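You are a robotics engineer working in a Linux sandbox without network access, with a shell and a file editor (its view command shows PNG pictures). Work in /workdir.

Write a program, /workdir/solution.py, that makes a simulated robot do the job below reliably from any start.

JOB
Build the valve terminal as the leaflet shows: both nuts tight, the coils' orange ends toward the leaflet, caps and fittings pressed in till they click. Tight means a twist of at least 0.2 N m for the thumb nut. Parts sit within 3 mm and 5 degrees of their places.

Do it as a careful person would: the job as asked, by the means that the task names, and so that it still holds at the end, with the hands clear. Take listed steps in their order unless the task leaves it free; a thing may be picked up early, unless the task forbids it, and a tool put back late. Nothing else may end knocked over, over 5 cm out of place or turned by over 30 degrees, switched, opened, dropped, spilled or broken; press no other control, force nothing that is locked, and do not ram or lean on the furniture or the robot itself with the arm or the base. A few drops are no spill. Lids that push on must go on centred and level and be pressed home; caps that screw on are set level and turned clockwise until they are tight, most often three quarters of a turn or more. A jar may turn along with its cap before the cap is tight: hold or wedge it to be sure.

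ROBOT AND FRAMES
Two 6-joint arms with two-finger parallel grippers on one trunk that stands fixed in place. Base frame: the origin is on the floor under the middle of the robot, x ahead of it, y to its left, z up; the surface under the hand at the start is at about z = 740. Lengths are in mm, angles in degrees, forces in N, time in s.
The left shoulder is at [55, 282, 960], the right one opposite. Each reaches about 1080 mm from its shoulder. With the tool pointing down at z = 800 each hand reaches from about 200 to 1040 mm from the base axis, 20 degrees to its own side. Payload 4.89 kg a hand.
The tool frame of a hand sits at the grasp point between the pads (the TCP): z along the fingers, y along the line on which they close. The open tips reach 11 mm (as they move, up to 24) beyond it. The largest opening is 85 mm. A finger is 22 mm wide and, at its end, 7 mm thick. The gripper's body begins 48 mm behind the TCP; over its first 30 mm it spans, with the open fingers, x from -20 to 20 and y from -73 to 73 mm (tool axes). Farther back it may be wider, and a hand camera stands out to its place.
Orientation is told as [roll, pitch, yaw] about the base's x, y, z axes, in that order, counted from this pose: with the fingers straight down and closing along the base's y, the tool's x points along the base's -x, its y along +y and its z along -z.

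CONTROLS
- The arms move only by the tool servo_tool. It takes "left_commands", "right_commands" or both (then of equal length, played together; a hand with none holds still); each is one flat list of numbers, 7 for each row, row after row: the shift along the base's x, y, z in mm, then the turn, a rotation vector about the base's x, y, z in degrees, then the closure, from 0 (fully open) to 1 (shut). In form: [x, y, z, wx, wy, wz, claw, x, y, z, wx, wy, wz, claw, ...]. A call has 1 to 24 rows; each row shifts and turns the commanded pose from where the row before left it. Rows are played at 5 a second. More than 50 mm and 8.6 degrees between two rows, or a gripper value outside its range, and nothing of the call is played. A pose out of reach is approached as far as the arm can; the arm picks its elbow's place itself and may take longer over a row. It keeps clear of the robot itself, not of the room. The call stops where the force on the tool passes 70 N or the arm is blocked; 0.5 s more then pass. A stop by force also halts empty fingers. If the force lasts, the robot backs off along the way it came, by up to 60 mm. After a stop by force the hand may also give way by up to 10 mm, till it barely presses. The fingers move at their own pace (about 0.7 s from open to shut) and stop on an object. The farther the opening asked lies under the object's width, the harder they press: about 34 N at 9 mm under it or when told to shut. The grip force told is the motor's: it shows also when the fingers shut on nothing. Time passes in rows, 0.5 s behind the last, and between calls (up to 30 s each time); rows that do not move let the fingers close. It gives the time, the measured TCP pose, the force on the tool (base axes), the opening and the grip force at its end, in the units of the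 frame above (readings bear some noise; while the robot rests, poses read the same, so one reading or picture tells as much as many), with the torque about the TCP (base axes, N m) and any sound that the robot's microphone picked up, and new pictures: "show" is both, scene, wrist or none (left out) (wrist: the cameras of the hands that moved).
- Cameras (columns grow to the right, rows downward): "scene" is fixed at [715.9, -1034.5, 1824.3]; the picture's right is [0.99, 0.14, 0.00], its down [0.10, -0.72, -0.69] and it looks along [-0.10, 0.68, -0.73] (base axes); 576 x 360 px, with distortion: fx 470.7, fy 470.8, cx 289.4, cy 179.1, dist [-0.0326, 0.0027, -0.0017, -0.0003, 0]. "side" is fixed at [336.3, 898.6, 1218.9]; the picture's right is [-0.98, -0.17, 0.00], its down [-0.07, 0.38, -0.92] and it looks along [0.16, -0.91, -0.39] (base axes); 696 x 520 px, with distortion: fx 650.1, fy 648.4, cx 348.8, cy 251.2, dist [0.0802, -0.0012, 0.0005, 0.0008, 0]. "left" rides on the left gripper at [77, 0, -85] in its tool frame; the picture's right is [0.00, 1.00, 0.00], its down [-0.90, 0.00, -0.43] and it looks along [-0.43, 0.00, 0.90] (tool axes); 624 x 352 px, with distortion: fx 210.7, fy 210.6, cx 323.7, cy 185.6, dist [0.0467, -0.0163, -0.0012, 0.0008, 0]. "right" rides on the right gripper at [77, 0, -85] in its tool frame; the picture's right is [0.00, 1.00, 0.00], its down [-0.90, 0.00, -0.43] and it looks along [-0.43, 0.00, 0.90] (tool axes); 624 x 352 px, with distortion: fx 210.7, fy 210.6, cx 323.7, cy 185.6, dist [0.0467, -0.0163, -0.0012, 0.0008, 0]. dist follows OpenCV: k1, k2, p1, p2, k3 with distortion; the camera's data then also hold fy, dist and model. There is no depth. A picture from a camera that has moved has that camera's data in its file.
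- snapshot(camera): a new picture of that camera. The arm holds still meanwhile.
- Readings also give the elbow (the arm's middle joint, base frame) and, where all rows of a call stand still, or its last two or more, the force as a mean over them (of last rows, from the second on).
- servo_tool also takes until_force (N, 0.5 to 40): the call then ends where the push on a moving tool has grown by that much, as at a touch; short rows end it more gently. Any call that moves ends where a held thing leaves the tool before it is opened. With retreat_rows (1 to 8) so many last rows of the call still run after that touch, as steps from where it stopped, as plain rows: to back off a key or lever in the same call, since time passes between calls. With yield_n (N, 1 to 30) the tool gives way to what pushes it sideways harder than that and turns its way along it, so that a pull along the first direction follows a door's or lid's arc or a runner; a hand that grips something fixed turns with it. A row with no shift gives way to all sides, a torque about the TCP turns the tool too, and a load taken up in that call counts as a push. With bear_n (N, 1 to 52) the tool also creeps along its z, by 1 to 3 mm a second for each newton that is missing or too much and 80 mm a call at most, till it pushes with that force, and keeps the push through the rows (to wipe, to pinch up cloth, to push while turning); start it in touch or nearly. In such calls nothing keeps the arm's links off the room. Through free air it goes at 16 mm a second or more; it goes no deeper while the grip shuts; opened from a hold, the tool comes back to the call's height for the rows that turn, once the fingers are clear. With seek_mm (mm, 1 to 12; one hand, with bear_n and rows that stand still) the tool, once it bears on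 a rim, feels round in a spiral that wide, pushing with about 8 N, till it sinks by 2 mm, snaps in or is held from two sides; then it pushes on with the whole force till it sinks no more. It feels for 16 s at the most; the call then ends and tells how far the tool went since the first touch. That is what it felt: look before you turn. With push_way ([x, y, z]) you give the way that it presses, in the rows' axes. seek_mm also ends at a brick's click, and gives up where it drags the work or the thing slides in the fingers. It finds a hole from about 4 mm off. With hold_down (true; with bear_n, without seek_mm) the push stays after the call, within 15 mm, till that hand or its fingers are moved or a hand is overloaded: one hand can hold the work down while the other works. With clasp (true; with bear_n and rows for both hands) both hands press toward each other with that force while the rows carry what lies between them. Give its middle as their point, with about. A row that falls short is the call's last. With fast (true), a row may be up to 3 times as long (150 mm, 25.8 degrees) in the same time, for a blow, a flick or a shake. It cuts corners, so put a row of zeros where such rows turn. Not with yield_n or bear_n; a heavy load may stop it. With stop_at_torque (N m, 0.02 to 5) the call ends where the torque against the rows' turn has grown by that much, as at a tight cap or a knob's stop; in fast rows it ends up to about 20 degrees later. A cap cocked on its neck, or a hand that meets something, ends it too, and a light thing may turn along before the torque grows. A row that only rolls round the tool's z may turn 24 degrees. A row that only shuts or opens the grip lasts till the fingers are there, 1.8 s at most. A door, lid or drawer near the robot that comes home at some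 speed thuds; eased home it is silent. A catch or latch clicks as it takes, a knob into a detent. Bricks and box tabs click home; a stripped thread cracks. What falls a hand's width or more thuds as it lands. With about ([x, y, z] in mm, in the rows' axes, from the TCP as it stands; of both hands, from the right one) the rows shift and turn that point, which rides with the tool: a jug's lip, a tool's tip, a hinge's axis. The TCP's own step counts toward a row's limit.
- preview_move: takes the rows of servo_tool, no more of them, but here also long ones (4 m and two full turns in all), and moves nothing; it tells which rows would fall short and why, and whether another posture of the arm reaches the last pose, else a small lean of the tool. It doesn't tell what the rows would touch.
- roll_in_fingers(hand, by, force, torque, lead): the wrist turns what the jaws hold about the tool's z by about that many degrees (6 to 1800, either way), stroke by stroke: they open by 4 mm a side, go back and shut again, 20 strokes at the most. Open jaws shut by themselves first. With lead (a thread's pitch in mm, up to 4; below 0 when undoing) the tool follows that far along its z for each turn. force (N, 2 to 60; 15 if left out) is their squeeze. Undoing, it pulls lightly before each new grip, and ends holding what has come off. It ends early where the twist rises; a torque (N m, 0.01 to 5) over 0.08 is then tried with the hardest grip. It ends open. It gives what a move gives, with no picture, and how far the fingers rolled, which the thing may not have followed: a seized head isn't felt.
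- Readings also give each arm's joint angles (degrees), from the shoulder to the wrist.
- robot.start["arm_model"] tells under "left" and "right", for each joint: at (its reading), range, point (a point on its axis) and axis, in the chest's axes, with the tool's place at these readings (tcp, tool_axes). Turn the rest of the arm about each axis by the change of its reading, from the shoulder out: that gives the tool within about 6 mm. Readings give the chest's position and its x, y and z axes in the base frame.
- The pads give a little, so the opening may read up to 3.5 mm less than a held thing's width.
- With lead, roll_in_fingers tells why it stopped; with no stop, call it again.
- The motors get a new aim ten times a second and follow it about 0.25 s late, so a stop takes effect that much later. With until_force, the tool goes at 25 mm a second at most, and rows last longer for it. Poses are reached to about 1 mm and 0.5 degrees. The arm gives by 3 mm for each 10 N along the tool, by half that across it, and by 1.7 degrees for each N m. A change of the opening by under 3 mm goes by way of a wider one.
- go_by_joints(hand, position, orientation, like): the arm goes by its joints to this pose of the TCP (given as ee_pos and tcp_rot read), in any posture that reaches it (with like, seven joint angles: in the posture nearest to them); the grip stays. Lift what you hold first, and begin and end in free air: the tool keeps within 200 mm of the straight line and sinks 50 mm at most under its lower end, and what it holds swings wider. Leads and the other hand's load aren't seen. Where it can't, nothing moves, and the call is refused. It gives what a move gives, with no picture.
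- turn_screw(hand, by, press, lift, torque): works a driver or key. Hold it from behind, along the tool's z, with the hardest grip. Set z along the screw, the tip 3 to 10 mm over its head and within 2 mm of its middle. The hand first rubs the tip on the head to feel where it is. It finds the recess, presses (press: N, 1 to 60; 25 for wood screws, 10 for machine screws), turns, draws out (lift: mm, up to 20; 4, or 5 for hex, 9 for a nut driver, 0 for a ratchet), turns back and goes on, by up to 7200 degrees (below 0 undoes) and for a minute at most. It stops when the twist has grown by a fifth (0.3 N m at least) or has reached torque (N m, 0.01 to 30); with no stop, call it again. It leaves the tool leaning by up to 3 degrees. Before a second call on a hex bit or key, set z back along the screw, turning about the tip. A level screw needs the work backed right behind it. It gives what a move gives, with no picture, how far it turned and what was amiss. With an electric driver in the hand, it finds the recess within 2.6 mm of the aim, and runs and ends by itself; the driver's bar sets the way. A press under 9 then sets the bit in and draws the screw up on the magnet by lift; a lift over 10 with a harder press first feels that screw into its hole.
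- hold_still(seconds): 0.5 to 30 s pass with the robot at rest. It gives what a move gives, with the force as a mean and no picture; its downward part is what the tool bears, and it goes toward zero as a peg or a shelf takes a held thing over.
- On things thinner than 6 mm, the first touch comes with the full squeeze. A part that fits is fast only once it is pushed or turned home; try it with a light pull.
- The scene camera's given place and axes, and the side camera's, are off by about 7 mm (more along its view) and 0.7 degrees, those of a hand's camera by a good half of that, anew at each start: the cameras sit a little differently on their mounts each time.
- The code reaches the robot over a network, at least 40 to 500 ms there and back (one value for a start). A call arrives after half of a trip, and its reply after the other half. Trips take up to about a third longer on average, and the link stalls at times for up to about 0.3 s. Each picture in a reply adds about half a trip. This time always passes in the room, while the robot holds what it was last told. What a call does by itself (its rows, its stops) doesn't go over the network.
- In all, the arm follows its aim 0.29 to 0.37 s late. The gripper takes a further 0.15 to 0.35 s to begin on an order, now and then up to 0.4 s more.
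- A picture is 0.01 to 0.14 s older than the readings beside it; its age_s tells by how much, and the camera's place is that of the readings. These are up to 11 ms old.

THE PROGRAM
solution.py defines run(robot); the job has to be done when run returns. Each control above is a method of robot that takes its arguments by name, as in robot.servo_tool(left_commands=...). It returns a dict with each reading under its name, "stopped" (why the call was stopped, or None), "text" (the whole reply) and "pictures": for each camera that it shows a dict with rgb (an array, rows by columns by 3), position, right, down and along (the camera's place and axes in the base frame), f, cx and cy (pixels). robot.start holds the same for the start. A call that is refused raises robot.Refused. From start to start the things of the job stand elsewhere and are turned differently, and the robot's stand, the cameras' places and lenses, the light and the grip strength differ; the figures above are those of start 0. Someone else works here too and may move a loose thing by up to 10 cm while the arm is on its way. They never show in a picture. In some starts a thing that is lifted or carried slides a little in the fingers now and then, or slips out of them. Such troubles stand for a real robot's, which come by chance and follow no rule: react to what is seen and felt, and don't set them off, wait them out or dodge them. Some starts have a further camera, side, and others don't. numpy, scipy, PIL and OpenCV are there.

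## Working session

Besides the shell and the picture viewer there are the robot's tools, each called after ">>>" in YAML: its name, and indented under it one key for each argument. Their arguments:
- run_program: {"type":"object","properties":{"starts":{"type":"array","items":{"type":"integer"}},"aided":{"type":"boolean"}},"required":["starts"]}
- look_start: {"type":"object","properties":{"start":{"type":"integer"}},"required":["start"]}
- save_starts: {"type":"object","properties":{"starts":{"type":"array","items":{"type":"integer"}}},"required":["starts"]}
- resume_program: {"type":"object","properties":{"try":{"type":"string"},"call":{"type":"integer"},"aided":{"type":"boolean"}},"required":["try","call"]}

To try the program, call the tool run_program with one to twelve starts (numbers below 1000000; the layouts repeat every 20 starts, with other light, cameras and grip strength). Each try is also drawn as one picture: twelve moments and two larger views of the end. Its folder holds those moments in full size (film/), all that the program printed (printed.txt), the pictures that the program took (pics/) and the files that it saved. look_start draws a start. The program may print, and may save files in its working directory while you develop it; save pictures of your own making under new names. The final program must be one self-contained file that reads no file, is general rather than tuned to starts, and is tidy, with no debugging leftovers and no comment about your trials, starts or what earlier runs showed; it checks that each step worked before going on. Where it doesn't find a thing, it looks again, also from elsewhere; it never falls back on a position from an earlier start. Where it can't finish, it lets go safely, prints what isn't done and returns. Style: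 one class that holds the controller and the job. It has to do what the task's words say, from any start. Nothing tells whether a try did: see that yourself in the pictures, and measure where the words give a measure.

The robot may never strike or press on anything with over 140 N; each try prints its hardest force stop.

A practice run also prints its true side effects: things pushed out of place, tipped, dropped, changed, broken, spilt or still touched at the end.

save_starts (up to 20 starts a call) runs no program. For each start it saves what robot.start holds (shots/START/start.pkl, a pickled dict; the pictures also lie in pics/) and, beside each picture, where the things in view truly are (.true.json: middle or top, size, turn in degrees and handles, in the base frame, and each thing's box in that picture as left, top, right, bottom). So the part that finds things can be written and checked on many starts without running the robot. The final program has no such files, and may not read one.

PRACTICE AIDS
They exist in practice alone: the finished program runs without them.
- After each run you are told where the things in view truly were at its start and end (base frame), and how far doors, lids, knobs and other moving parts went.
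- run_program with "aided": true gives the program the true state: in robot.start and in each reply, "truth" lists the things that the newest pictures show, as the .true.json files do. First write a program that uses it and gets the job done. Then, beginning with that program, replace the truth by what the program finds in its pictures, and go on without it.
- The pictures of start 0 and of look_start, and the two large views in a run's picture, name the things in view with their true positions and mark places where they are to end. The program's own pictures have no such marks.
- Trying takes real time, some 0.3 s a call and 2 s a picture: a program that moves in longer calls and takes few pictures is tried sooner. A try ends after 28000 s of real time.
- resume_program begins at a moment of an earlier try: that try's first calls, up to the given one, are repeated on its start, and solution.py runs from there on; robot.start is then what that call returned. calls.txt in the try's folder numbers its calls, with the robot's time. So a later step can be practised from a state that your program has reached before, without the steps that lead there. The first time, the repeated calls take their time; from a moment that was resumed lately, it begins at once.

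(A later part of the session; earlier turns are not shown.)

```bash
cd /workdir && cat src/a_* src/b_*
```

```text
"""Builds the valve terminal: finds the parts with the hand cameras, plans grasps clear of the room, seats and checks them."""
from functools import lru_cache
from itertools import product
from types import SimpleNamespace as NS

import cv2
import numpy as np
from numpy.linalg import inv, norm
from scipy.spatial.transform import Rotation

HANDS = ('left', 'right')
SIDE = {'left': 1, 'right': -1}
DOWN = np.diag([-1.0, 1.0, -1.0])
UP = np.array([0.0, 0.0, 1.0])
FULL_WIDTH, TABLE_HEIGHT = 85.3, 740.0
LENS, LENS_AXIS = np.array([77.0, 0.0, -85.0]), np.array([-0.43, 0.0, 0.9])


def turn(*vector):
    return Rotation.from_rotvec(vector, degrees=True).as_matrix()


def rotvec(rotation):
    return Rotation.from_matrix(rotation).as_rotvec(degrees=True)


def frame(place=(0, 0, 0), rotation=np.eye(3)):
    pose = np.eye(4)
    pose[:3, :3], pose[:3, 3] = rotation, place
    return pose


def twist(vector):
    return frame(vector[:3], turn(*vector[3:]))


def raised(pose, height):
    return frame((0, 0, height)) @ pose


def apply(pose, points):
    """Points carried by one pose, or by each of a stack of poses."""
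    return np.asarray(points) @ np.swapaxes(pose[..., :3, :3], -1, -2) + (pose[:, None, :3, 3] if pose.ndim == 3 else pose[:3, 3])


def unit(vectors):
    return vectors / (norm(vectors, axis=-1, keepdims=True) + 1e-12)


def wrap(angle):
    return (angle + 180) % 360 - 180


def swing(start, end):
    """The shortest turn that takes one direction to another."""
    axis = np.cross(start, end)
    return turn(*unit(axis) * np.degrees(np.arctan2(norm(axis), np.dot(start, end))))


def heading(pose):
    return np.degrees(np.arctan2(pose[1, 0], pose[0, 0]))


def box(paint, x0, x1, y0, y1, z0, z1):
    ring = np.array([[x0, y0], [x1, y0], [x1, y1], [x0, y1]], float)
    return paint, np.c_[ring, [z0] * 4], np.c_[ring, [z1] * 4]


def rod(paint, radius, z0, z1, at=(0, 0), top=None, along_x=False, sides=20):
    angles = np.arange(sides) * 2 * np.pi / sides
    ring = np.c_[np.cos(angles), np.sin(angles)] * (1 + 3.3 / sides ** 2)
    low, high = np.c_[ring * radius + at, [z0] * sides], np.c_[ring * (top or radius) + at, [z1] * sides]
    return (paint, low[:, [2, 0, 1]], high[:, [2, 0, 1]]) if along_x else (paint, low, high)


def spot(paint, radius, z, at=(0, 0)):
    return rod(paint, radius, z, z + 0.1, at, sides=12)


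def shape(*solids):
    """Corners, faces and edges of a thing made of convex prisms."""
    corners, normals, offsets, ends, faces, owner, first = [], [], [], [], [], [], []
    for index, (_, low, high) in enumerate(solids):
        count, corner0, face0 = len(low), sum(map(len, corners)), sum(map(len, normals))
        i = np.arange(count)
        j = (i + 1) % count
        top = np.cross(low[1] - low[0], low[2] - low[1])
        corners.append(np.vstack([low, high]))
        normals.append(unit(np.vstack([np.cross(low[j] - low, high - low), -top, top])))
        offsets.append((normals[-1] * np.vstack([low, low[0], high[0]])).sum(1))
        ends.append(np.vstack([np.c_[i, j], np.c_[i, j] + count, np.c_[j, j + count]]) + corner0)
        faces.append(np.vstack([np.c_[i, [count] * count], np.c_[i, [count + 1] * count], np.c_[i, j]]) + face0)
        owner.append(np.c_[[index] * 3 * count, np.repeat([0, 1, 2], count)])
        first.append(face0)
    model = NS(solids=solids, corners=np.vstack(corners), normals=np.vstack(normals), offsets=np.concatenate(offsets),
               ends=np.vstack(ends), faces=np.vstack(faces), first=np.array(first), paints=np.array([s[0] for s in solids]))
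    model.owner, model.tier = np.vstack(owner).T
    model.sharp = (model.normals[model.faces[:, 0]] * model.normals[model.faces[:, 1]]).sum(1) < 0.4
    model.flat = np.array([norm(high[0] - low[0]) < 0.3 for _, low, high in solids])
    model.middles = np.array([(low.mean(0) + high.mean(0)) / 2 for _, low, high in solids])
    return model


def cast(model, pose, origin, directions):
    """How far each ray runs before it meets each solid of a model."""
    origin = (origin - pose[:3, 3]) @ pose[:3, :3]
    slope = (directions @ (pose[:3, :3] @ model.normals.T)).astype(np.float32)
    with np.errstate(divide='ignore', invalid='ignore'):
        run = (model.offsets - model.normals @ origin).astype(np.float32) / slope
    enter = np.maximum.reduceat(np.where(slope < 0, run, -np.inf), model.first, axis=1)
    leave = np.minimum.reduceat(np.where(slope >= 0, run, np.inf), model.first, axis=1)
    return np.where((enter < leave) & (enter > 0), enter, np.inf)


def project(view, points):
    local = (points - view.pose[:3, 3]) @ view.pose[:3, :3]
    depth = np.maximum(local[..., 2], 2)
    x, y = local[..., 0] / depth, local[..., 1] / depth
    k1, k2, p1, p2, k3 = view.dist
    r2 = np.minimum(x * x + y * y, 3.6)
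    gain = 1 + r2 * (k1 + r2 * (k2 + r2 * k3))
    return np.stack([x * gain + 2 * p1 * x * y + p2 * (r2 + 2 * x * x),
                     y * gain + 2 * p2 * x * y + p1 * (r2 + 2 * y * y)], -1) * view.focal + view.centre


def sample(image, pixels):
    pixels = np.clip(pixels, -1e4, 1e4).astype(np.float32)
    return cv2.remap(image, pixels[..., 0], pixels[..., 1], cv2.INTER_LINEAR, borderMode=cv2.BORDER_REPLICATE)


def tip_reach(width):
    """How far the finger tips stand beyond the TCP at this opening."""
    return np.sqrt(57.5 ** 2 - (width / 2 - 5.7) ** 2) - 33


def valve(paint, ports):
    return shape(box(paint, -40, 40, -13, 13, 0, 28.1), rod('olive', 4.4, 28.1, 63, (26, 0), sides=12),
                 *[spot('hole', 2.9, 28.1, (x, 0)) for x in (4, -29)],
                 *[rod('metal', 4.3, -52, -40, (y, 14), along_x=True, sides=12) for y in ports])


def tray(paint, length, width, rim=9):
    x, y = length / 2, width / 2
    return shape(box(paint, 3 - x, x - 3, 3 - y, y - 3, 0, TRAY_FLOOR), box(paint, -x, x, -y, 3 - y, 0, rim), box(paint, -x, x, y - 3, y, 0, rim),
                 box(paint, -x, 3 - x, -y, y, 0, rim), box(paint, x - 3, x, -y, y, 0, rim))


def leaflet():
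    """A leaning sheet on its stand; the origin is the middle of its lower edge."""
    ring = np.array([[0, 0], [142, 257], [189, 0]], float)
    return shape(('paper', np.insert(ring, 1, -210, axis=1), np.insert(ring, 1, 210, axis=1)))


def fingers(width):
    """Finger tips, fingers, outer and inner links and palm, as limits of boxes in the tool frame."""
    half, tip = width / 2, tip_reach(width)
    one_side = ((11, half, half + 7.5, tip - 7, tip), (11, half, half + 13, tip - 41, tip - 7),
                (14, half, half + 33, -80, tip - 41), (20, half - 2, half + 14, -80, tip - 45))
    return [(-x, x, *sorted([side * y0, side * y1]), z0, z1) for side in (1, -1) for x, y0, y1, z0, z1 in one_side] + [(-21, 21, -44, 44, -80, -48)]


@lru_cache(None)
def hand_points(width):
    """Points all over the hand, its camera and its wrist, the densest on the fingers."""
    bulk = [(-16, 16, -70, 70, -105, -62), (55, 105, -32, 32, -125, -70), (-58, 60, -35, 35, -125, -80), (-45, 45, -45, 45, -200, -100)]
    points = []
    for limits in fingers(width) + bulk:
        low, high = np.reshape(limits, (3, 2)).T
        gap = 4 if high[0] == 11 else 8 if low[2] == -80 else 15
        grid = np.stack(np.meshgrid(*[np.linspace(a, b, int((b - a) / gap) + 2) for a, b in zip(low, high)]), -1).reshape(-1, 3)
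        points.append(grid[((grid == low) | (grid == high)).any(1)])
    return np.vstack(points)


ROWS = (75, 25, -25, -75)
PORTS = ((24, 156), (-24, 156), (24, -158), (-30, -158))
STUDS = ((-12.5, 116), (-12.5, -116))
DECK, TRAY_FLOOR, RACK_TOP, STEM = 24, 4, 18, 15
RACK_HOLES = ((55, 22), (55, -22), (8, 0), (-48, 0))
MODELS = {
    'blue valve': valve('blue', (0,)),
    'white valve': valve('white', (6.3, -6.3)),
    'bar': shape(box('steel', -130, 130, -9, 9, 0, 10), *[spot('hole', 3.5, 10, (x, 0)) for x in (116, -116)]),
    'nut': shape(rod('brass', 12.6, 5, 15.1), rod('brass', 7, 0, 5), spot('hole', 3.2, 15.1), spot('hole', 3.2, -0.1)),
    'coil': shape(box('black', -13.2, 13.2, -11.9, 11.9, 0, 26), box('orange', 13.2, 25.4, -9.8, 9.8, 5, 21.2),
                  spot('hole', 5, 26), spot('hole', 5, -0.1), spot('dial', 1.9, 21.2, (21.2, 0))),
    'cap': shape(rod('red', 9.25, 0, 12.7), spot('hole', 4.8, -0.1)),
    'silencer': shape(rod('brown', 7.7, 20.5, 49.8, top=6.9), rod('black', 7.8, 15, 20.5), rod('black', 3, 0, 15, sides=12)),
    'gauge': shape(rod('black', 19.6, 26, 46), rod('dial', 18.6, 46, 46.2), rod('brass', 6.5, 15, 26), rod('metal', 3, 0, 15, sides=12)),
    'green fitting': shape(rod('green', 8.6, 15, 32.5), rod('metal', 4.75, 32.5, 46), rod('metal', 3, 0, 15, sides=12)),
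    'manifold': shape(box('metal', -48, 48, -180, 180, -DECK, 0), *[box('gasket', -40, 40, y - 12.8, y + 12.8, 0, 0.1) for y in ROWS],
                      *[spot('disc', 3.5, 0.1, (x, y)) for x in (-12.5, 18, 31) for y in ROWS], *[spot('ring', 7.3, 0, at) for at in PORTS]),
    'posts': shape(*[rod('metal', radius, 0, height, at, sides=8) for at in STUDS for radius, height in ((7, 28), (3.2, 55))],
                   *[rod('metal', 2.7, 0, 10, (x, y), sides=8) for x in (4, -29) for y in ROWS], box('metal', -13, 13, -203, 203, -DECK, 8 - DECK)),
    'surroundings': shape(box('wall', 438, 700, -900, 900, -DECK, 900), box('wall', -100, 440, -900, -566, -DECK, 190),
                          box('wall', -34, 214, -566, -444, -DECK, 10 - DECK), box('wall', -10, 195, -566, -472, -DECK, 45 - DECK)),
    'leaflet': leaflet(),
    'long tray': tray('light', 370, 84),
    'dark tray': tray('dark', 260, 151),
    'yellow tray': tray('yellow', 161, 151),
    'rack': shape(box('beige', -75, 75, -38, 38, 0, RACK_TOP), *[spot('hole', 4, RACK_TOP, at) for at in RACK_HOLES]),
}
ROUND = ('nut', 'cap', 'silencer', 'gauge', 'green fitting')
FITTINGS = ('silencer', 'gauge', 'green fitting')
FURNITURE = ('leaflet', 'long tray', 'dark tray', 'yellow tray', 'rack')
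SURE_MERIT, FAIR_MERIT, LEAST_MERIT = 0.52, 0.4, 0.27
KEY_SOLIDS = {'blue valve': (0,), 'white valve': (0, 1), 'coil': (1,), 'gauge': (0, 1)}
# The mark that tells top from underside: its place, the same place on the other face, how far beside it the face is plain,
# and from how far it can be made out.
MARKS = {'coil': ((21.2, 0, 21.2), (21.2, 0, 5), 5.5, 250), 'cap': ((0, 0, 0), (0, 0, 12.7), 6.8, 400)}
NEEDLE = 135
EDGE_SIGN = {'gasket': 1, 'disc': -1, 'ring': 1, 'hole': 1}

# Hue and its spread, then the ranges of saturation and value, once the table has its reference colour.
TABLE_COLOUR = np.array([127, 140, 151])
PAINTS = {
    'red': (1, 7, .38, 1, .12, .95), 'orange': (22, 6, .45, 1, .25, .95), 'brass': (44, 7, .42, .8, .15, 1.1),
    'dull brass': (42, 6, .5, .8, .15, .55), 'brown': (37, 5, .35, .65, .14, .5), 'olive': (56, 14, .16, .42, .2, .7),
    'green': (137, 14, .22, .8, .12, .65), 'blue': (214, 6, .45, 1, .14, .9), 'white': (0, 999, 0, .07, .24, 1),
    'dial': (0, 999, 0, .09, .52, 1.2), 'black': (0, 999, 0, 1, .01, .25), 'hole': (0, 999, 0, 1, .01, .2),
    'steel': (215, 200, 0, .14, .13, .36), 'light': (0, 999, 0, .04, .45, .75), 'dark': (0, 999, 0, .05, .22, .42),
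    'yellow': (42, 5, .55, 1, .5, .95), 'beige': (45, 12, .11, .2, .35, .85), 'paper': (45, 40, .03, .12, .4, .85),
}


def likeness(rgb, paint):
    """How well colours agree with paints (rows of PAINTS), from 0 to 1."""
    hue, saturation, value = np.moveaxis(cv2.cvtColor(rgb, cv2.COLOR_RGB2HSV), -1, 0)
    middle, spread, s0, s1, v0, v1 = np.moveaxis(np.asarray(paint, np.float32), -1, 0)
    value = value / 255 + 1e-3
    misfit = (wrap(hue - middle) / spread) ** 2 + ((saturation - np.clip(saturation, s0, s1)) / 0.045) ** 2
    return np.exp(-0.5 * (misfit + (np.log(value / np.clip(value, v0, v1)) / 0.18) ** 2))


def surface(solid, count, rng):
    """Random points on a prism, their normals and the prism's area."""
    _, low, high = solid
    low_next, high_next = np.roll(low, -1, 0), np.roll(high, -1, 0)
    facets = np.concatenate([np.stack(np.broadcast_arrays(*corners), 1) for corners in (
        (low, low_next, high), (low_next, high_next, high), (low.mean(0), low_next, low), (high.mean(0), high, high_next))])
    normals = np.cross(facets[:, 1] - facets[:, 0], facets[:, 2] - facets[:, 0])
    areas = norm(normals, axis=1) / 2
    chosen = rng.choice(len(areas), count, p=areas / areas.sum())
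    points = (facets[chosen] * rng.dirichlet([1, 1, 1], count)[..., None]).sum(1)
    return points, unit(normals[chosen]), areas.sum()


def stencils(model, body=48, rim=24, count=160):
    """For many viewing directions: points on the painted faces, and pairs of points astride the silhouette."""
    rng = np.random.default_rng(0)
    painted = [index for index, paint in enumerate(model.paints) if paint in PAINTS]
    points, normals, areas = zip(*[surface(model.solids[index], 300, rng) for index in painted])
    points, normals, weights, owner = np.vstack(points), np.vstack(normals), np.repeat(areas, 300) ** 0.7, np.repeat(painted, 300)
    height = 1 - (2 * np.arange(count) + 1) / count
    angle = np.arange(count) * np.pi * (3 - np.sqrt(5))
    directions = np.c_[np.sqrt(1 - height ** 2)[:, None] * np.c_[np.cos(angle), np.sin(angle)], height]
    middle, size = model.corners.mean(0), np.ptp(model.corners, axis=0).max()
    colours = np.array([PAINTS.get(paint, PAINTS['hole']) for paint in model.paints], np.float32)
    places, paints, step = [], [], 1.8 + size / 120
    for direction in directions:
        eye = middle + direction * (250 + 2 * size)
        met = cast(model, np.eye(4), eye, unit(points - eye)).min(1)
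        chance = weights * np.maximum(normals @ direction, 0) * (met > norm(points - eye, axis=1) - 0.05) + 1e-9
        inside = rng.choice(len(points), body, p=chance / chance.sum())
        view = NS(pose=frame(eye, swing(UP, -direction)), focal=np.array([500, 500]), centre=np.array([0, 0]), dist=np.zeros(5))
        edge, pixels, normal, solid = outline(view, model, np.eye(4), gap=np.clip(size / 20, 1, 8))
        outward = np.c_[normal, 0 * solid] @ view.pose[:3, :3].T * step
        chance = np.isinf(cast(model, np.eye(4), eye, unit(edge + outward - eye)).min(1)) * np.isin(solid, painted) + 1e-9
        pairs = np.searchsorted(np.cumsum(chance) / chance.sum(), (np.arange(rim) + 0.5) / rim)
        places.append(np.vstack([points[inside], (edge - outward)[pairs], (edge + outward)[pairs]]))
        paints.append(colours[np.r_[owner[inside], solid[pairs], solid[pairs]]])
    return NS(directions=directions, places=np.array(places), paints=np.array(paints), middle=middle, body=body, rim=rim)


@lru_cache(None)
def skin(kind):
    """Points all over a part."""
    rng, model = np.random.default_rng(0), MODELS[kind]
    return np.vstack([model.corners[::3], *[surface(solid, 120, rng)[0] for solid, flat in zip(model.solids, model.flat) if not flat]])


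def within(kind, points, margin):
    """Which points, in a part's own frame, lie inside it or less than the margin outside."""
    model = MODELS[kind]
    return (np.maximum.reduceat(points @ model.normals.T - model.offsets, model.first, axis=-1) < margin).any(-1)


def overlap(kind, pose, other_kind, other_pose):
    between = inv(other_pose) @ pose
    return max(within(other_kind, apply(between, skin(kind)), -1).mean(), within(kind, apply(inv(between), skin(other_kind)), -1).mean()) > 0.04 or \
        norm(apply(between, MODELS[kind].middles[0]) - MODELS[other_kind].middles[0]) < 10


# For each kind of part: how far above its seat it is clear of it, the height of its top, the opening at which the finger tips
# can touch that top, whether it clicks, and where it may be gripped (solid, axis along which the fingers close, extra cost).
KINDS = {
    'blue valve': NS(lead=13, top=28.1, straddle=0, clicks=False, zones=((0, 1, 0), (1, 0, 7))),
    'white valve': NS(lead=13, top=28.1, straddle=0, clicks=False, zones=((0, 1, 0), (1, 0, 7))),
    'bar': NS(lead=30, top=10, straddle=0, clicks=False, zones=((0, 1, 0), (0, 2, 3))),
    'nut': NS(lead=20, top=15, straddle=10, clicks=False, zones=((0, 1, 0),)),
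    'coil': NS(lead=39, top=26, straddle=14, clicks=False, zones=((0, 1, 0), (0, 0, 1.5), (0, 2, 3))),
    'cap': NS(lead=13, top=13.4, straddle=0, clicks=True, zones=((0, 1, 0),)),
    'silencer': NS(lead=19, top=50, straddle=0, clicks=True, zones=((0, 1, 0),)),
    'gauge': NS(lead=19, top=46, straddle=0, clicks=True, zones=((0, 1, 0),)),
    'green fitting': NS(lead=19, top=46, straddle=0, clicks=True, zones=((0, 1, 0),)),
}
NUT_TRAVEL, NUT_TORQUE = 5.3, 0.35

# The leaflet's steps: each part and its seat in the manifold's frame, whose x points to the leaflet.
STEPS = [
    *[(kind, frame((0, y, 0))) for kind, y in zip(('blue valve', 'white valve', 'white valve', 'blue valve'), ROWS)],
    ('bar', frame((STUDS[0][0], 0, 28.2), turn(0, 0, 90))),
    *[('nut', frame((*at, 38.3))) for at in STUDS],
    *[('coil', frame((26, y, 28.3))) for y in ROWS],
    *[('cap', frame((26, y, 54.3))) for y in ROWS],
    *[(kind, frame((*at, -14.5))) for kind, at in zip(('silencer', 'silencer', 'gauge', 'green fitting'), PORTS)],
]
CELL, MAP_CORNER, MAP_SIZE = 1.5, np.array([100.0, -900.0]), (760, 1200)
MARGINS, MARGIN_COSTS = (0.5, 2, 4.5, 8, 14), (np.inf, 9, 3.5, 1.2, 0.35, 0)
LEAST_GAP, LOOK_RISE, MOST_TROUBLES = 2.5, 65, 15
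WRIST, WRIST_LINK, WRIST_OFFSET, LONGEST = 242, 100, 127, 808


def likewise(kind, pose):
    """The poses of a part that cannot be told from this one."""
    if kind in ROUND and abs(pose[2, 2]) < 0.99:
        axis = pose[:3, 2]
        level = unit(np.cross(UP, axis))
        pose = frame(pose[:3, 3], np.c_[np.cross(level, axis), level, axis])
    return pose @ np.array([frame(rotation=turn(0, 0, yaw)) for yaw in range(0, 360, 15 if kind in ROUND else 180 if kind == 'bar' else 360)])


@lru_cache(None)
def grasps(kind):
    """Tool poses in a part's frame that grip it, the firmest first."""
    model, found = MODELS[kind], []
    for solid, axis, extra in KINDS[kind].zones:
        corners = np.vstack(model.solids[solid][1:])
        if (kind, axis) == ('coil', 0):
            corners = model.corners
        low, high = corners.min(0), corners.max(0)
        centre, size, closing = (low + high) / 2, high - low, np.eye(3)[axis]
        extent = size * (1 - closing) * ([0, 0, 1] if len(model.solids[solid][1]) > 4 else 1)
        contact = centre + np.stack(np.meshgrid(*[np.linspace(-e / 2, e / 2, int(e) + 1) for e in extent]), -1).reshape(-1, 3)
        width, tip = size[axis], tip_reach(size[axis])
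        near = hand_points(round(width + 2 * LEAST_GAP))
        near = near[near[:, 2] > -60][::2]
        straight = -UP if axis < 2 else np.eye(3)[1]
        shifts = (0, -3, 3, -6, 6, -9, 9) if size.max() < 50 else (0, -8, 8, -16, 16, -25, 25)
        for sign, angle, shift, depth in product((1,) if kind in ROUND else (1, -1), range(0, 360, 15), shifts, (10, 7, 4, 2, 0, -2, -5)):
            along = turn(*closing * angle) @ straight
            rotation = np.c_[np.cross(sign * closing, along), sign * closing, along]
            tool = frame(centre - rotation @ [shift, 0, tip - depth], rotation)
            touched = (contact - tool[:3, 3]) @ rotation
            touched = touched[(abs(touched[:, 0]) < 10) & (touched[:, 2] < tip - 1) & (touched[:, 2] > tip - 36)]
            hold = len(touched) ** (1 / np.count_nonzero(extent))
            if hold >= 6:
                weight = (centre - tool[:3, 3]) @ rotation
                cost = extra + 12 / hold + (touched[:, 0].mean() / 6) ** 2 + (weight[0] / 20) ** 2
                if not within(kind, apply(tool, near[:: 1 if extra else 5]), 0.5).any():
                    found.append(NS(tool=tool, width=width, cost=cost))
    return sorted(found, key=lambda grasp: grasp.cost)
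```

```bash
cd /workdir && cat src/c_* src/d_*
```

```text
def shown(view, pixels):
    """Whether pixels lie in the picture and are not behind the hand."""
    if not hasattr(view, 'open'):
        return np.ones(pixels.shape[:-1], bool)
    index = np.clip(np.rint(pixels), 0, np.array(view.open.shape[::-1]) - 1).astype(int)
    return view.open[index[..., 1], index[..., 0]] > 0


def outline(view, model, pose, others=(), gap=1.5):
    """Points on the edges of a model that a view shows, their pixels, outward normals in the picture and solids."""
    eye = view.pose[:3, 3]
    front = (model.normals @ ((eye - pose[:3, 3]) @ pose[:3, :3]) > model.offsets)[model.faces]
    seen = (front[:, 0] != front[:, 1]) | (front.all(1) & model.sharp)
    edges = np.flatnonzero(np.where(model.flat[model.owner], (model.tier < 2) & front[:, 1], seen))
    ends = apply(pose, model.corners)[model.ends[edges]]
    lengths = np.minimum(norm(project(view, ends[:, 1]) - project(view, ends[:, 0]), axis=1), 700)
    run = np.r_[0, np.cumsum(lengths)]
    stations = np.arange(gap / 2, run[-1], gap)
    index = np.searchsorted(run, stations, 'right') - 1
    along, owner = (ends[:, 1] - ends[:, 0])[index], model.owner[edges[index]]
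    points = ends[index, 0] + along * ((stations - run[index]) / lengths[index])[:, None]
    pixels, directions = project(view, points), unit(points - eye)
    depth = cast(model, pose, eye, directions)
    depth[np.arange(len(owner)), owner] = np.inf
    depth[:, model.flat] = np.inf
    depth = np.hstack([depth, *[cast(*other, eye, directions) for other in others]]).min(1)
    keep = shown(view, pixels) & (depth > norm(points - eye, axis=1) - 0.3)
    points, pixels, along, owner = points[keep], pixels[keep], along[keep], owner[keep]
    normal = unit(project(view, points + along * 1e-3) - pixels)[:, ::-1] * [1, -1]
    normal *= np.sign(((pixels - project(view, apply(pose, model.middles[owner]))) * normal).sum(1) + 1e-9)[:, None]
    return points, pixels, normal, owner


def edge_misses(view, model, pose, reach, others=()):
    """For each outline point: how a shift of it moves its picture, how far off the nearest true edge is, and how clear that is."""
    points, pixels, normal, owner = outline(view, model, pose, others)
    if not len(points):
        return points, points, np.zeros(0), np.zeros(0)
    steps = np.arange(-reach - 1, reach + 1.01, 0.5)
    profile = sample(view.image, pixels[:, None] + normal[:, None] * steps[:, None])
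    slope = profile[:, 2:] - profile[:, :-2]
    sign = np.array([EDGE_SIGN.get(paint, 0) for paint in model.paints])[owner, None]
    slope = np.where(sign == 0, norm(slope, axis=2), slope.sum(2) * sign * 0.58)
    peaks = (slope[:, 1:-1] >= slope[:, :-2]) & (slope[:, 1:-1] > slope[:, 2:])
    best = np.argmax(np.where(peaks, slope[:, 1:-1], 0) * np.exp(-(steps[2:-2] / reach) ** 2), 1)
    row = np.arange(len(best))
    before, peak, after = (slope[row, best + k] for k in range(3))
    miss = steps[best + 2] + 0.25 * np.clip((before - after) / np.minimum(before - 2 * peak + after, -1e-6), -1, 1)
    pull = np.stack([((project(view, points + 0.01 * axis) - pixels) * normal).sum(1) * 100 for axis in np.eye(3)], 1)
    return points, pull, miss, peaks[row, best] * np.maximum(peak, 0) ** 2 / (peak ** 2 + 64)


def levers(pose, points, pull):
    """How the pictures of points move with a shift and a turn of a frame."""
    pull = pull @ pose[:3, :3]
    return np.c_[pull, np.radians(np.cross(apply(inv(pose), points), pull))]


def robust_step(matrix, miss, weight, scale, slack, drift):
    """Least squares that discounts outliers and keeps the whole drift within about the slack; also the share of edges met."""
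    step, prior = np.zeros(len(drift)), np.diag(1 / np.square(slack, dtype=float))
    for _ in range(6):
        trust = weight / (1 + ((matrix @ step - miss) / scale) ** 2)
        step = np.linalg.solve(matrix.T @ (matrix * trust[:, None]) + prior, matrix.T @ (trust * miss) - prior @ drift)
    return step, (weight * np.exp(-((matrix @ step - miss) / 0.7) ** 2)).sum() / max(len(miss), 1)


def fit(views, model, pose, slack, others=(), reaches=(4, 3, 2, 1.5), axes=None):
    """Draws a model onto the edges in the views. The slack counts along and about the given axes, by default the base's."""
    pivot = frame(apply(pose, model.middles[0])) if axes is None else axes
    held, drift, quality = inv(pivot) @ pose, np.zeros(6), 0.0
    for reach in reaches:
        points, pull, miss, weight = map(np.concatenate, zip(*[edge_misses(view, model, pivot @ held, reach, others) for view in views]))
        step, quality = robust_step(levers(pivot, points, pull), miss, weight, reach / 4, slack, drift)
        pivot, drift = pivot @ twist(step), drift + step
    return pivot @ held, quality


def resemblance(views, model, poses, others=()):
    """How much the views look like the model at each pose: the right paints inside, and contrast along the silhouette."""
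    if not hasattr(model, 'stencils'):
        model.stencils = stencils(model)
    sheet = model.stencils
    body, rim = slice(sheet.body), slice(sheet.body, sheet.body + sheet.rim)
    sums = np.zeros((4, len(poses)))
    for view in views:
        eye = view.pose[:3, 3]
        towards = eye - apply(poses, sheet.middle[None])[:, 0]
        index = (np.einsum('pji,pj->pi', poses[:, :3, :3], towards) @ sheet.directions.T).argmax(1)
        points = apply(poses, sheet.places[index])
        pixels = project(view, points)
        colours, seen = sample(view.image, pixels), shown(view, pixels)
        for other in others:
            met = cast(*other, eye, unit(points - eye).reshape(-1, 3)).min(1).reshape(seen.shape)
            seen &= (met > norm(points - eye, axis=2) - 3) | (np.arange(seen.shape[1]) >= rim.stop)
        like = likeness(colours, sheet.paints[index])
        inner, outer = colours[:, rim], colours[:, rim.stop:]
        contrast = 1 - np.exp(-(norm(inner - outer, axis=2) / (0.06 * norm(inner + outer, axis=2) + 6)) ** 2)
        border = contrast * (0.4 + 0.6 * like[:, rim]) * (1 - 0.25 * like[:, rim.stop:])
        astride = seen[:, rim] & seen[:, rim.stop:]
        sums += np.array([(like * seen)[:, body].mean(1), seen[:, body].mean(1), (border * astride).mean(1), astride.mean(1)]) / norm(towards, axis=1) ** 2
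    doubt = 0.08 / min(norm(view.pose[:3, 3] - poses[0, :3, 3]) for view in views) ** 2
    return sums[0] / (sums[1] + doubt) * (0.2 + 0.8 * sums[2] / (sums[3] + doubt))


def merit(views, kind, pose, share, others=()):
    """How sure it is that a thing is at a pose, given the share of its edges that were met."""
    value = resemblance(views, MODELS[kind], pose[None], others)[0] * (0.35 + share)
    if kind in MARKS and abs(pose[2, 2]) > 0.8:
        marked, plain, radius, limit = MARKS[kind]
        on_top = apply(pose, marked)[2] > apply(pose, plain)[2]
        points = apply(pose, np.add(marked if on_top else plain, [[0, 0, 0], [0, radius, 0], [0, -radius, 0]]))
        contrasts = []
        for view in views:
            pixels, towards = project(view, points), view.pose[:3, 3] - points[0]
            if shown(view, pixels).all() and norm(towards) < limit * unit(towards)[2]:
                centre, *beside = sample(view.image, pixels[None])[0]
                contrasts.append(min(norm(centre - colour) / norm(centre + colour + 10) for colour in beside))
        there = 1 - np.exp(-(np.mean(contrasts or [0]) / 0.08) ** 2)
        value *= 0.5 + 0.5 * ((there if on_top else 1 - there) if contrasts else pose[2, 2] > 0)
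    return value


def read_dial(views, pose):
    """Turns a gauge's pose about its axis so that the needle lies as the leaflet shows it."""
    angles = np.radians(np.arange(360))
    points = apply(pose, np.stack(np.broadcast_arrays(*np.outer([np.cos(angles), np.sin(angles)], np.arange(6, 13)).reshape(2, 360, -1), 46.3), -1))
    redness = np.zeros(360)
    for view in views:
        pixels = project(view, points)
        if unit(view.pose[:3, 3] - points[0, 0]) @ pose[:3, 2] > 0.5:
            colours = sample(view.image, pixels)
            redness += ((colours[..., 0] - colours[..., 1]) * shown(view, pixels)).mean(1) / norm(view.pose[:3, 3] - points[0, 0])
    redness = sum(np.roll(redness, shift) for shift in range(-4, 5))
    return pose @ frame(rotation=turn(0, 0, redness.argmax() - NEEDLE)) if redness.any() else pose


def restings(kind):
    """Turns that put a thing on each side that it can rest on."""
    sides = [np.eye(3), turn(90, 0, 0), turn(180, 0, 0), turn(-90, 0, 0), turn(0, 90, 0), turn(0, -90, 0)]
    return sides[:1 if kind in FURNITURE else 2 if kind == 'bar' else 3 if kind in ROUND else 6]


def tilt(pose):
    return np.degrees(np.arccos(np.clip(pose[2, 2], -1, 1)))


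def lowest(kind, poses):
    return apply(poses, MODELS[kind].corners)[..., 2].min(-1)


def middle(kind, pose):
    return apply(pose, MODELS[kind].middles[0])


class ValveTerminal:
    """Drives the two arms and builds the terminal."""

    class Trouble(Exception):
        """A step went wrong and has to be tried again."""

    def __init__(self, robot):
        self.robot, self.reply, self.heard = robot, robot.start, ''
        self.random = np.random.default_rng(0)
        chest = np.array(robot.start['chest position'], float)
        self.shoulder = {hand: chest + [60, 420 * SIDE[hand], 0] for hand in HANDS}
        self.claw = {hand: 0.0 for hand in HANDS}
        self.mount, self.balance = {}, {hand: np.ones(3, np.float32) for hand in HANDS}
        self.deck, self.table, self.fixtures, self.calibrated = None, TABLE_HEIGHT, {}, False
        self.parts = [NS(kind=kind, seat=seat, pose=None, merit=0, seated=False) for kind, seat in STEPS]
        self.busy, self.load, self.parked = None, None, set()
        self.failed_picks, self.disputed, self.focus = [], [], None

    # Moving

    def tool(self, hand):
        return frame(self.reply[hand + '_ee_pos'], Rotation.from_euler('xyz', self.reply[hand + '_tcp_rot'], degrees=True).as_matrix() @ DOWN)

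    def width(self, hand):
        return float(np.clip(self.reply[hand + '_grip_width'], 0, FULL_WIDTH))

    def attitude(self, hand, pose):
        """A tool pose as place, lean and yaw, the yaw counted within the range of the last joint."""
        lean, arm = swing(-UP, pose[:3, 2]), self.posture(hand, pose)
        yaw = heading(lean.T @ pose[:3, :3] @ DOWN)
        return np.r_[pose[:3, 3], rotvec(lean)[:2], arm.roll + arm.pan + wrap(yaw - arm.roll - arm.pan)]

    def pose_of(self, attitude):
        return frame(attitude[:3], turn(*attitude[3:5], 0) @ turn(0, 0, attitude[5]) @ DOWN)

    def servo(self, hand, rows, show=False, **options):
        """Plays rows of shifts and turns. Gives why they were stopped, or None."""
        for first in range(0, len(rows), 24):
            numbers = [float(number) for row in rows[first:first + 24] for number in (*row, self.claw[hand])]
            pictures = {'show': 'wrist'} if show and first + 24 >= len(rows) else {}
            self.reply = self.robot.servo_tool(**{hand + '_commands': numbers}, **options, **pictures)
            self.heard += ''.join(line for line in self.reply['text'].split('\n') if 'heard' in line)
            if self.reply['stopped']:
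                break
        if self.load and self.load.hand == hand and self.width(hand) < 0.5 * self.load.width:
            part, self.load = self.load.part, None
            raise self.Trouble(f'the {part.kind} slipped out of the fingers')
        return self.reply['stopped']

    def follow(self, hand, corners, step=45, still=1, **options):
        """Goes from where the tool is through these attitudes."""
        path = [self.attitude(hand, self.tool(hand))]
        for corner in corners:
            change = abs(corner - path[-1])
            if change.max() > 0.02:
                count = int(max(norm(change[:3]) / step, (norm(change[3:5]) + change[5]) / 8)) + 1
                path += list(np.linspace(path[-1], corner, count + 1)[1:])
        poses = [self.pose_of(attitude) for attitude in path]
        rows = [[*(after[:3, 3] - before[:3, 3]), *rotvec(after[:3, :3] @ before[:3, :3].T)] for before, after in zip(poses, poses[1:])]
        return self.servo(hand, rows + [[0] * 6] * max(still, not rows), **options)

    def move(self, hand, goal, **options):
        return self.follow(hand, [self.attitude(hand, goal)], **options)

    def lower(self, hand, goal, force=5, step=4):
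        """Goes straight to a pose, but stops at a touch."""
        return self.move(hand, goal, step=step, still=0, until_force=force)

    def lift(self, hand, height, **options):
        return self.move(hand, raised(self.tool(hand), height), **{'step': 15, **options})

    def trim(self, hand, goal, within=0.45):
        """Takes out the error that a move has left."""
        for _ in range(4):
            tool = self.tool(hand)
            shift, rotation = goal[:3, 3] - tool[:3, 3], rotvec(goal[:3, :3] @ tool[:3, :3].T)
            if norm(shift * [1, 1, 0.5]) < within and norm(rotation) < 0.4:
                break
            if norm(shift) > 8 or norm(rotation) > 4:
                self.move(hand, goal, step=20)
            else:
                self.servo(hand, [[*shift * 0.8, *rotation * 0.8], [0] * 6])

    def travel(self, hand, goal, **options):
        """Goes to a pose over everything in between, the other hand out of the way."""
        other = HANDS[hand == 'left']
        if other not in self.parked:
            self.park(other)
        self.busy = hand
        self.parked.discard(hand)
        for _ in range(2):
            stopped = self.follow(hand, self.route(hand, goal), **options)
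            if stopped:
                self.lift(hand, 30)
                raise self.Trouble(f'a move was stopped: {stopped}')
            if norm((self.tool(hand) - goal)[:3, 3]) < 12:
                return
        raise self.Trouble('a pose is out of reach')

    def park(self, hand):
        goal = frame((430, 560 * SIDE[hand], self.table + 260), DOWN)
        self.follow(hand, self.route(hand, goal) if self.deck is not None else [self.attitude(hand, goal)])
        self.parked.add(hand)

    def set_opening(self, hand, width):
        """Sets the opening that the next rows ask for."""
        self.claw[hand] = float(np.clip(1 - width / FULL_WIDTH, 0, 1))

    def open_to(self, hand, width):
        self.set_opening(hand, width)
        self.servo(hand, [[0] * 6])

    # Looking

    def look(self, hand):
        """A view from the hand's camera where it is now."""
        picture = (self.reply.get('pictures') or {}).get(hand) or self.robot.snapshot(camera=hand)['pictures'][hand]
        tool, axes = self.tool(hand), Rotation.from_matrix(np.c_[picture['right'], picture['down'], picture['along']]).as_matrix()
        view = NS(hand=hand, tool=tool, width=self.width(hand), wrist=frame(tool[:3, 3], axes), rgb=picture['rgb'],
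                  focal=np.array([picture['f'], picture.get('fy', picture['f'])]), centre=np.array([picture['cx'], picture['cy']]),
                  dist=np.array(picture.get('dist', np.zeros(5)), float))
        self.mount.setdefault(hand, inv(view.wrist) @ frame(picture['position'], axes))
        return self.develop(view)

    def develop(self, view):
        """Gives a view its place, its colours and its mask of the hand, by the camera's present calibration."""
        view.pose = view.wrist @ self.mount[view.hand]
        view.image = cv2.GaussianBlur(view.rgb.astype(np.float32), (0, 0), 0.5) * self.balance[view.hand]
        view.open = np.zeros(view.rgb.shape[:2], np.uint8)
        view.open[3:-3, 3:-3] = 1
        for limits in fingers(view.width):
            corners = np.vstack(box('black', *np.add(limits, [-1, 1] * 3))[1:])
            cv2.fillConvexPoly(view.open, cv2.convexHull(np.rint(project(view, apply(view.tool, corners))).astype(np.int32)), 0)
        return view

    def look_from(self, hand, pose):
        """A view from this tool pose, or from as near to it as is clear and within reach."""
        obstacles = self.obstacles(self.things())
        for _ in range(40):
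            if self.posture(hand, pose).stretch > LONGEST - 10:
                pose = frame(10 * unit((self.shoulder[hand] - pose[:3, 3]) * [1, 1, 0])) @ pose
            elif self.room(obstacles, raised(pose, -15)[None], 0)[0] < len(MARGINS):
                pose = frame((-7, 0, 7)) @ pose
        self.set_opening(hand, 0)
        self.travel(hand, pose, still=2, show=True)
        return self.look(hand)

    def look_at(self, hand, place, yaw, lean, distance):
        rotation = turn(*lean, 0) @ turn(0, 0, yaw) @ DOWN
        return self.look_from(hand, frame(place - rotation @ (LENS + distance * unit(np.array([-0.3, 0, 0.95]))), rotation))
```

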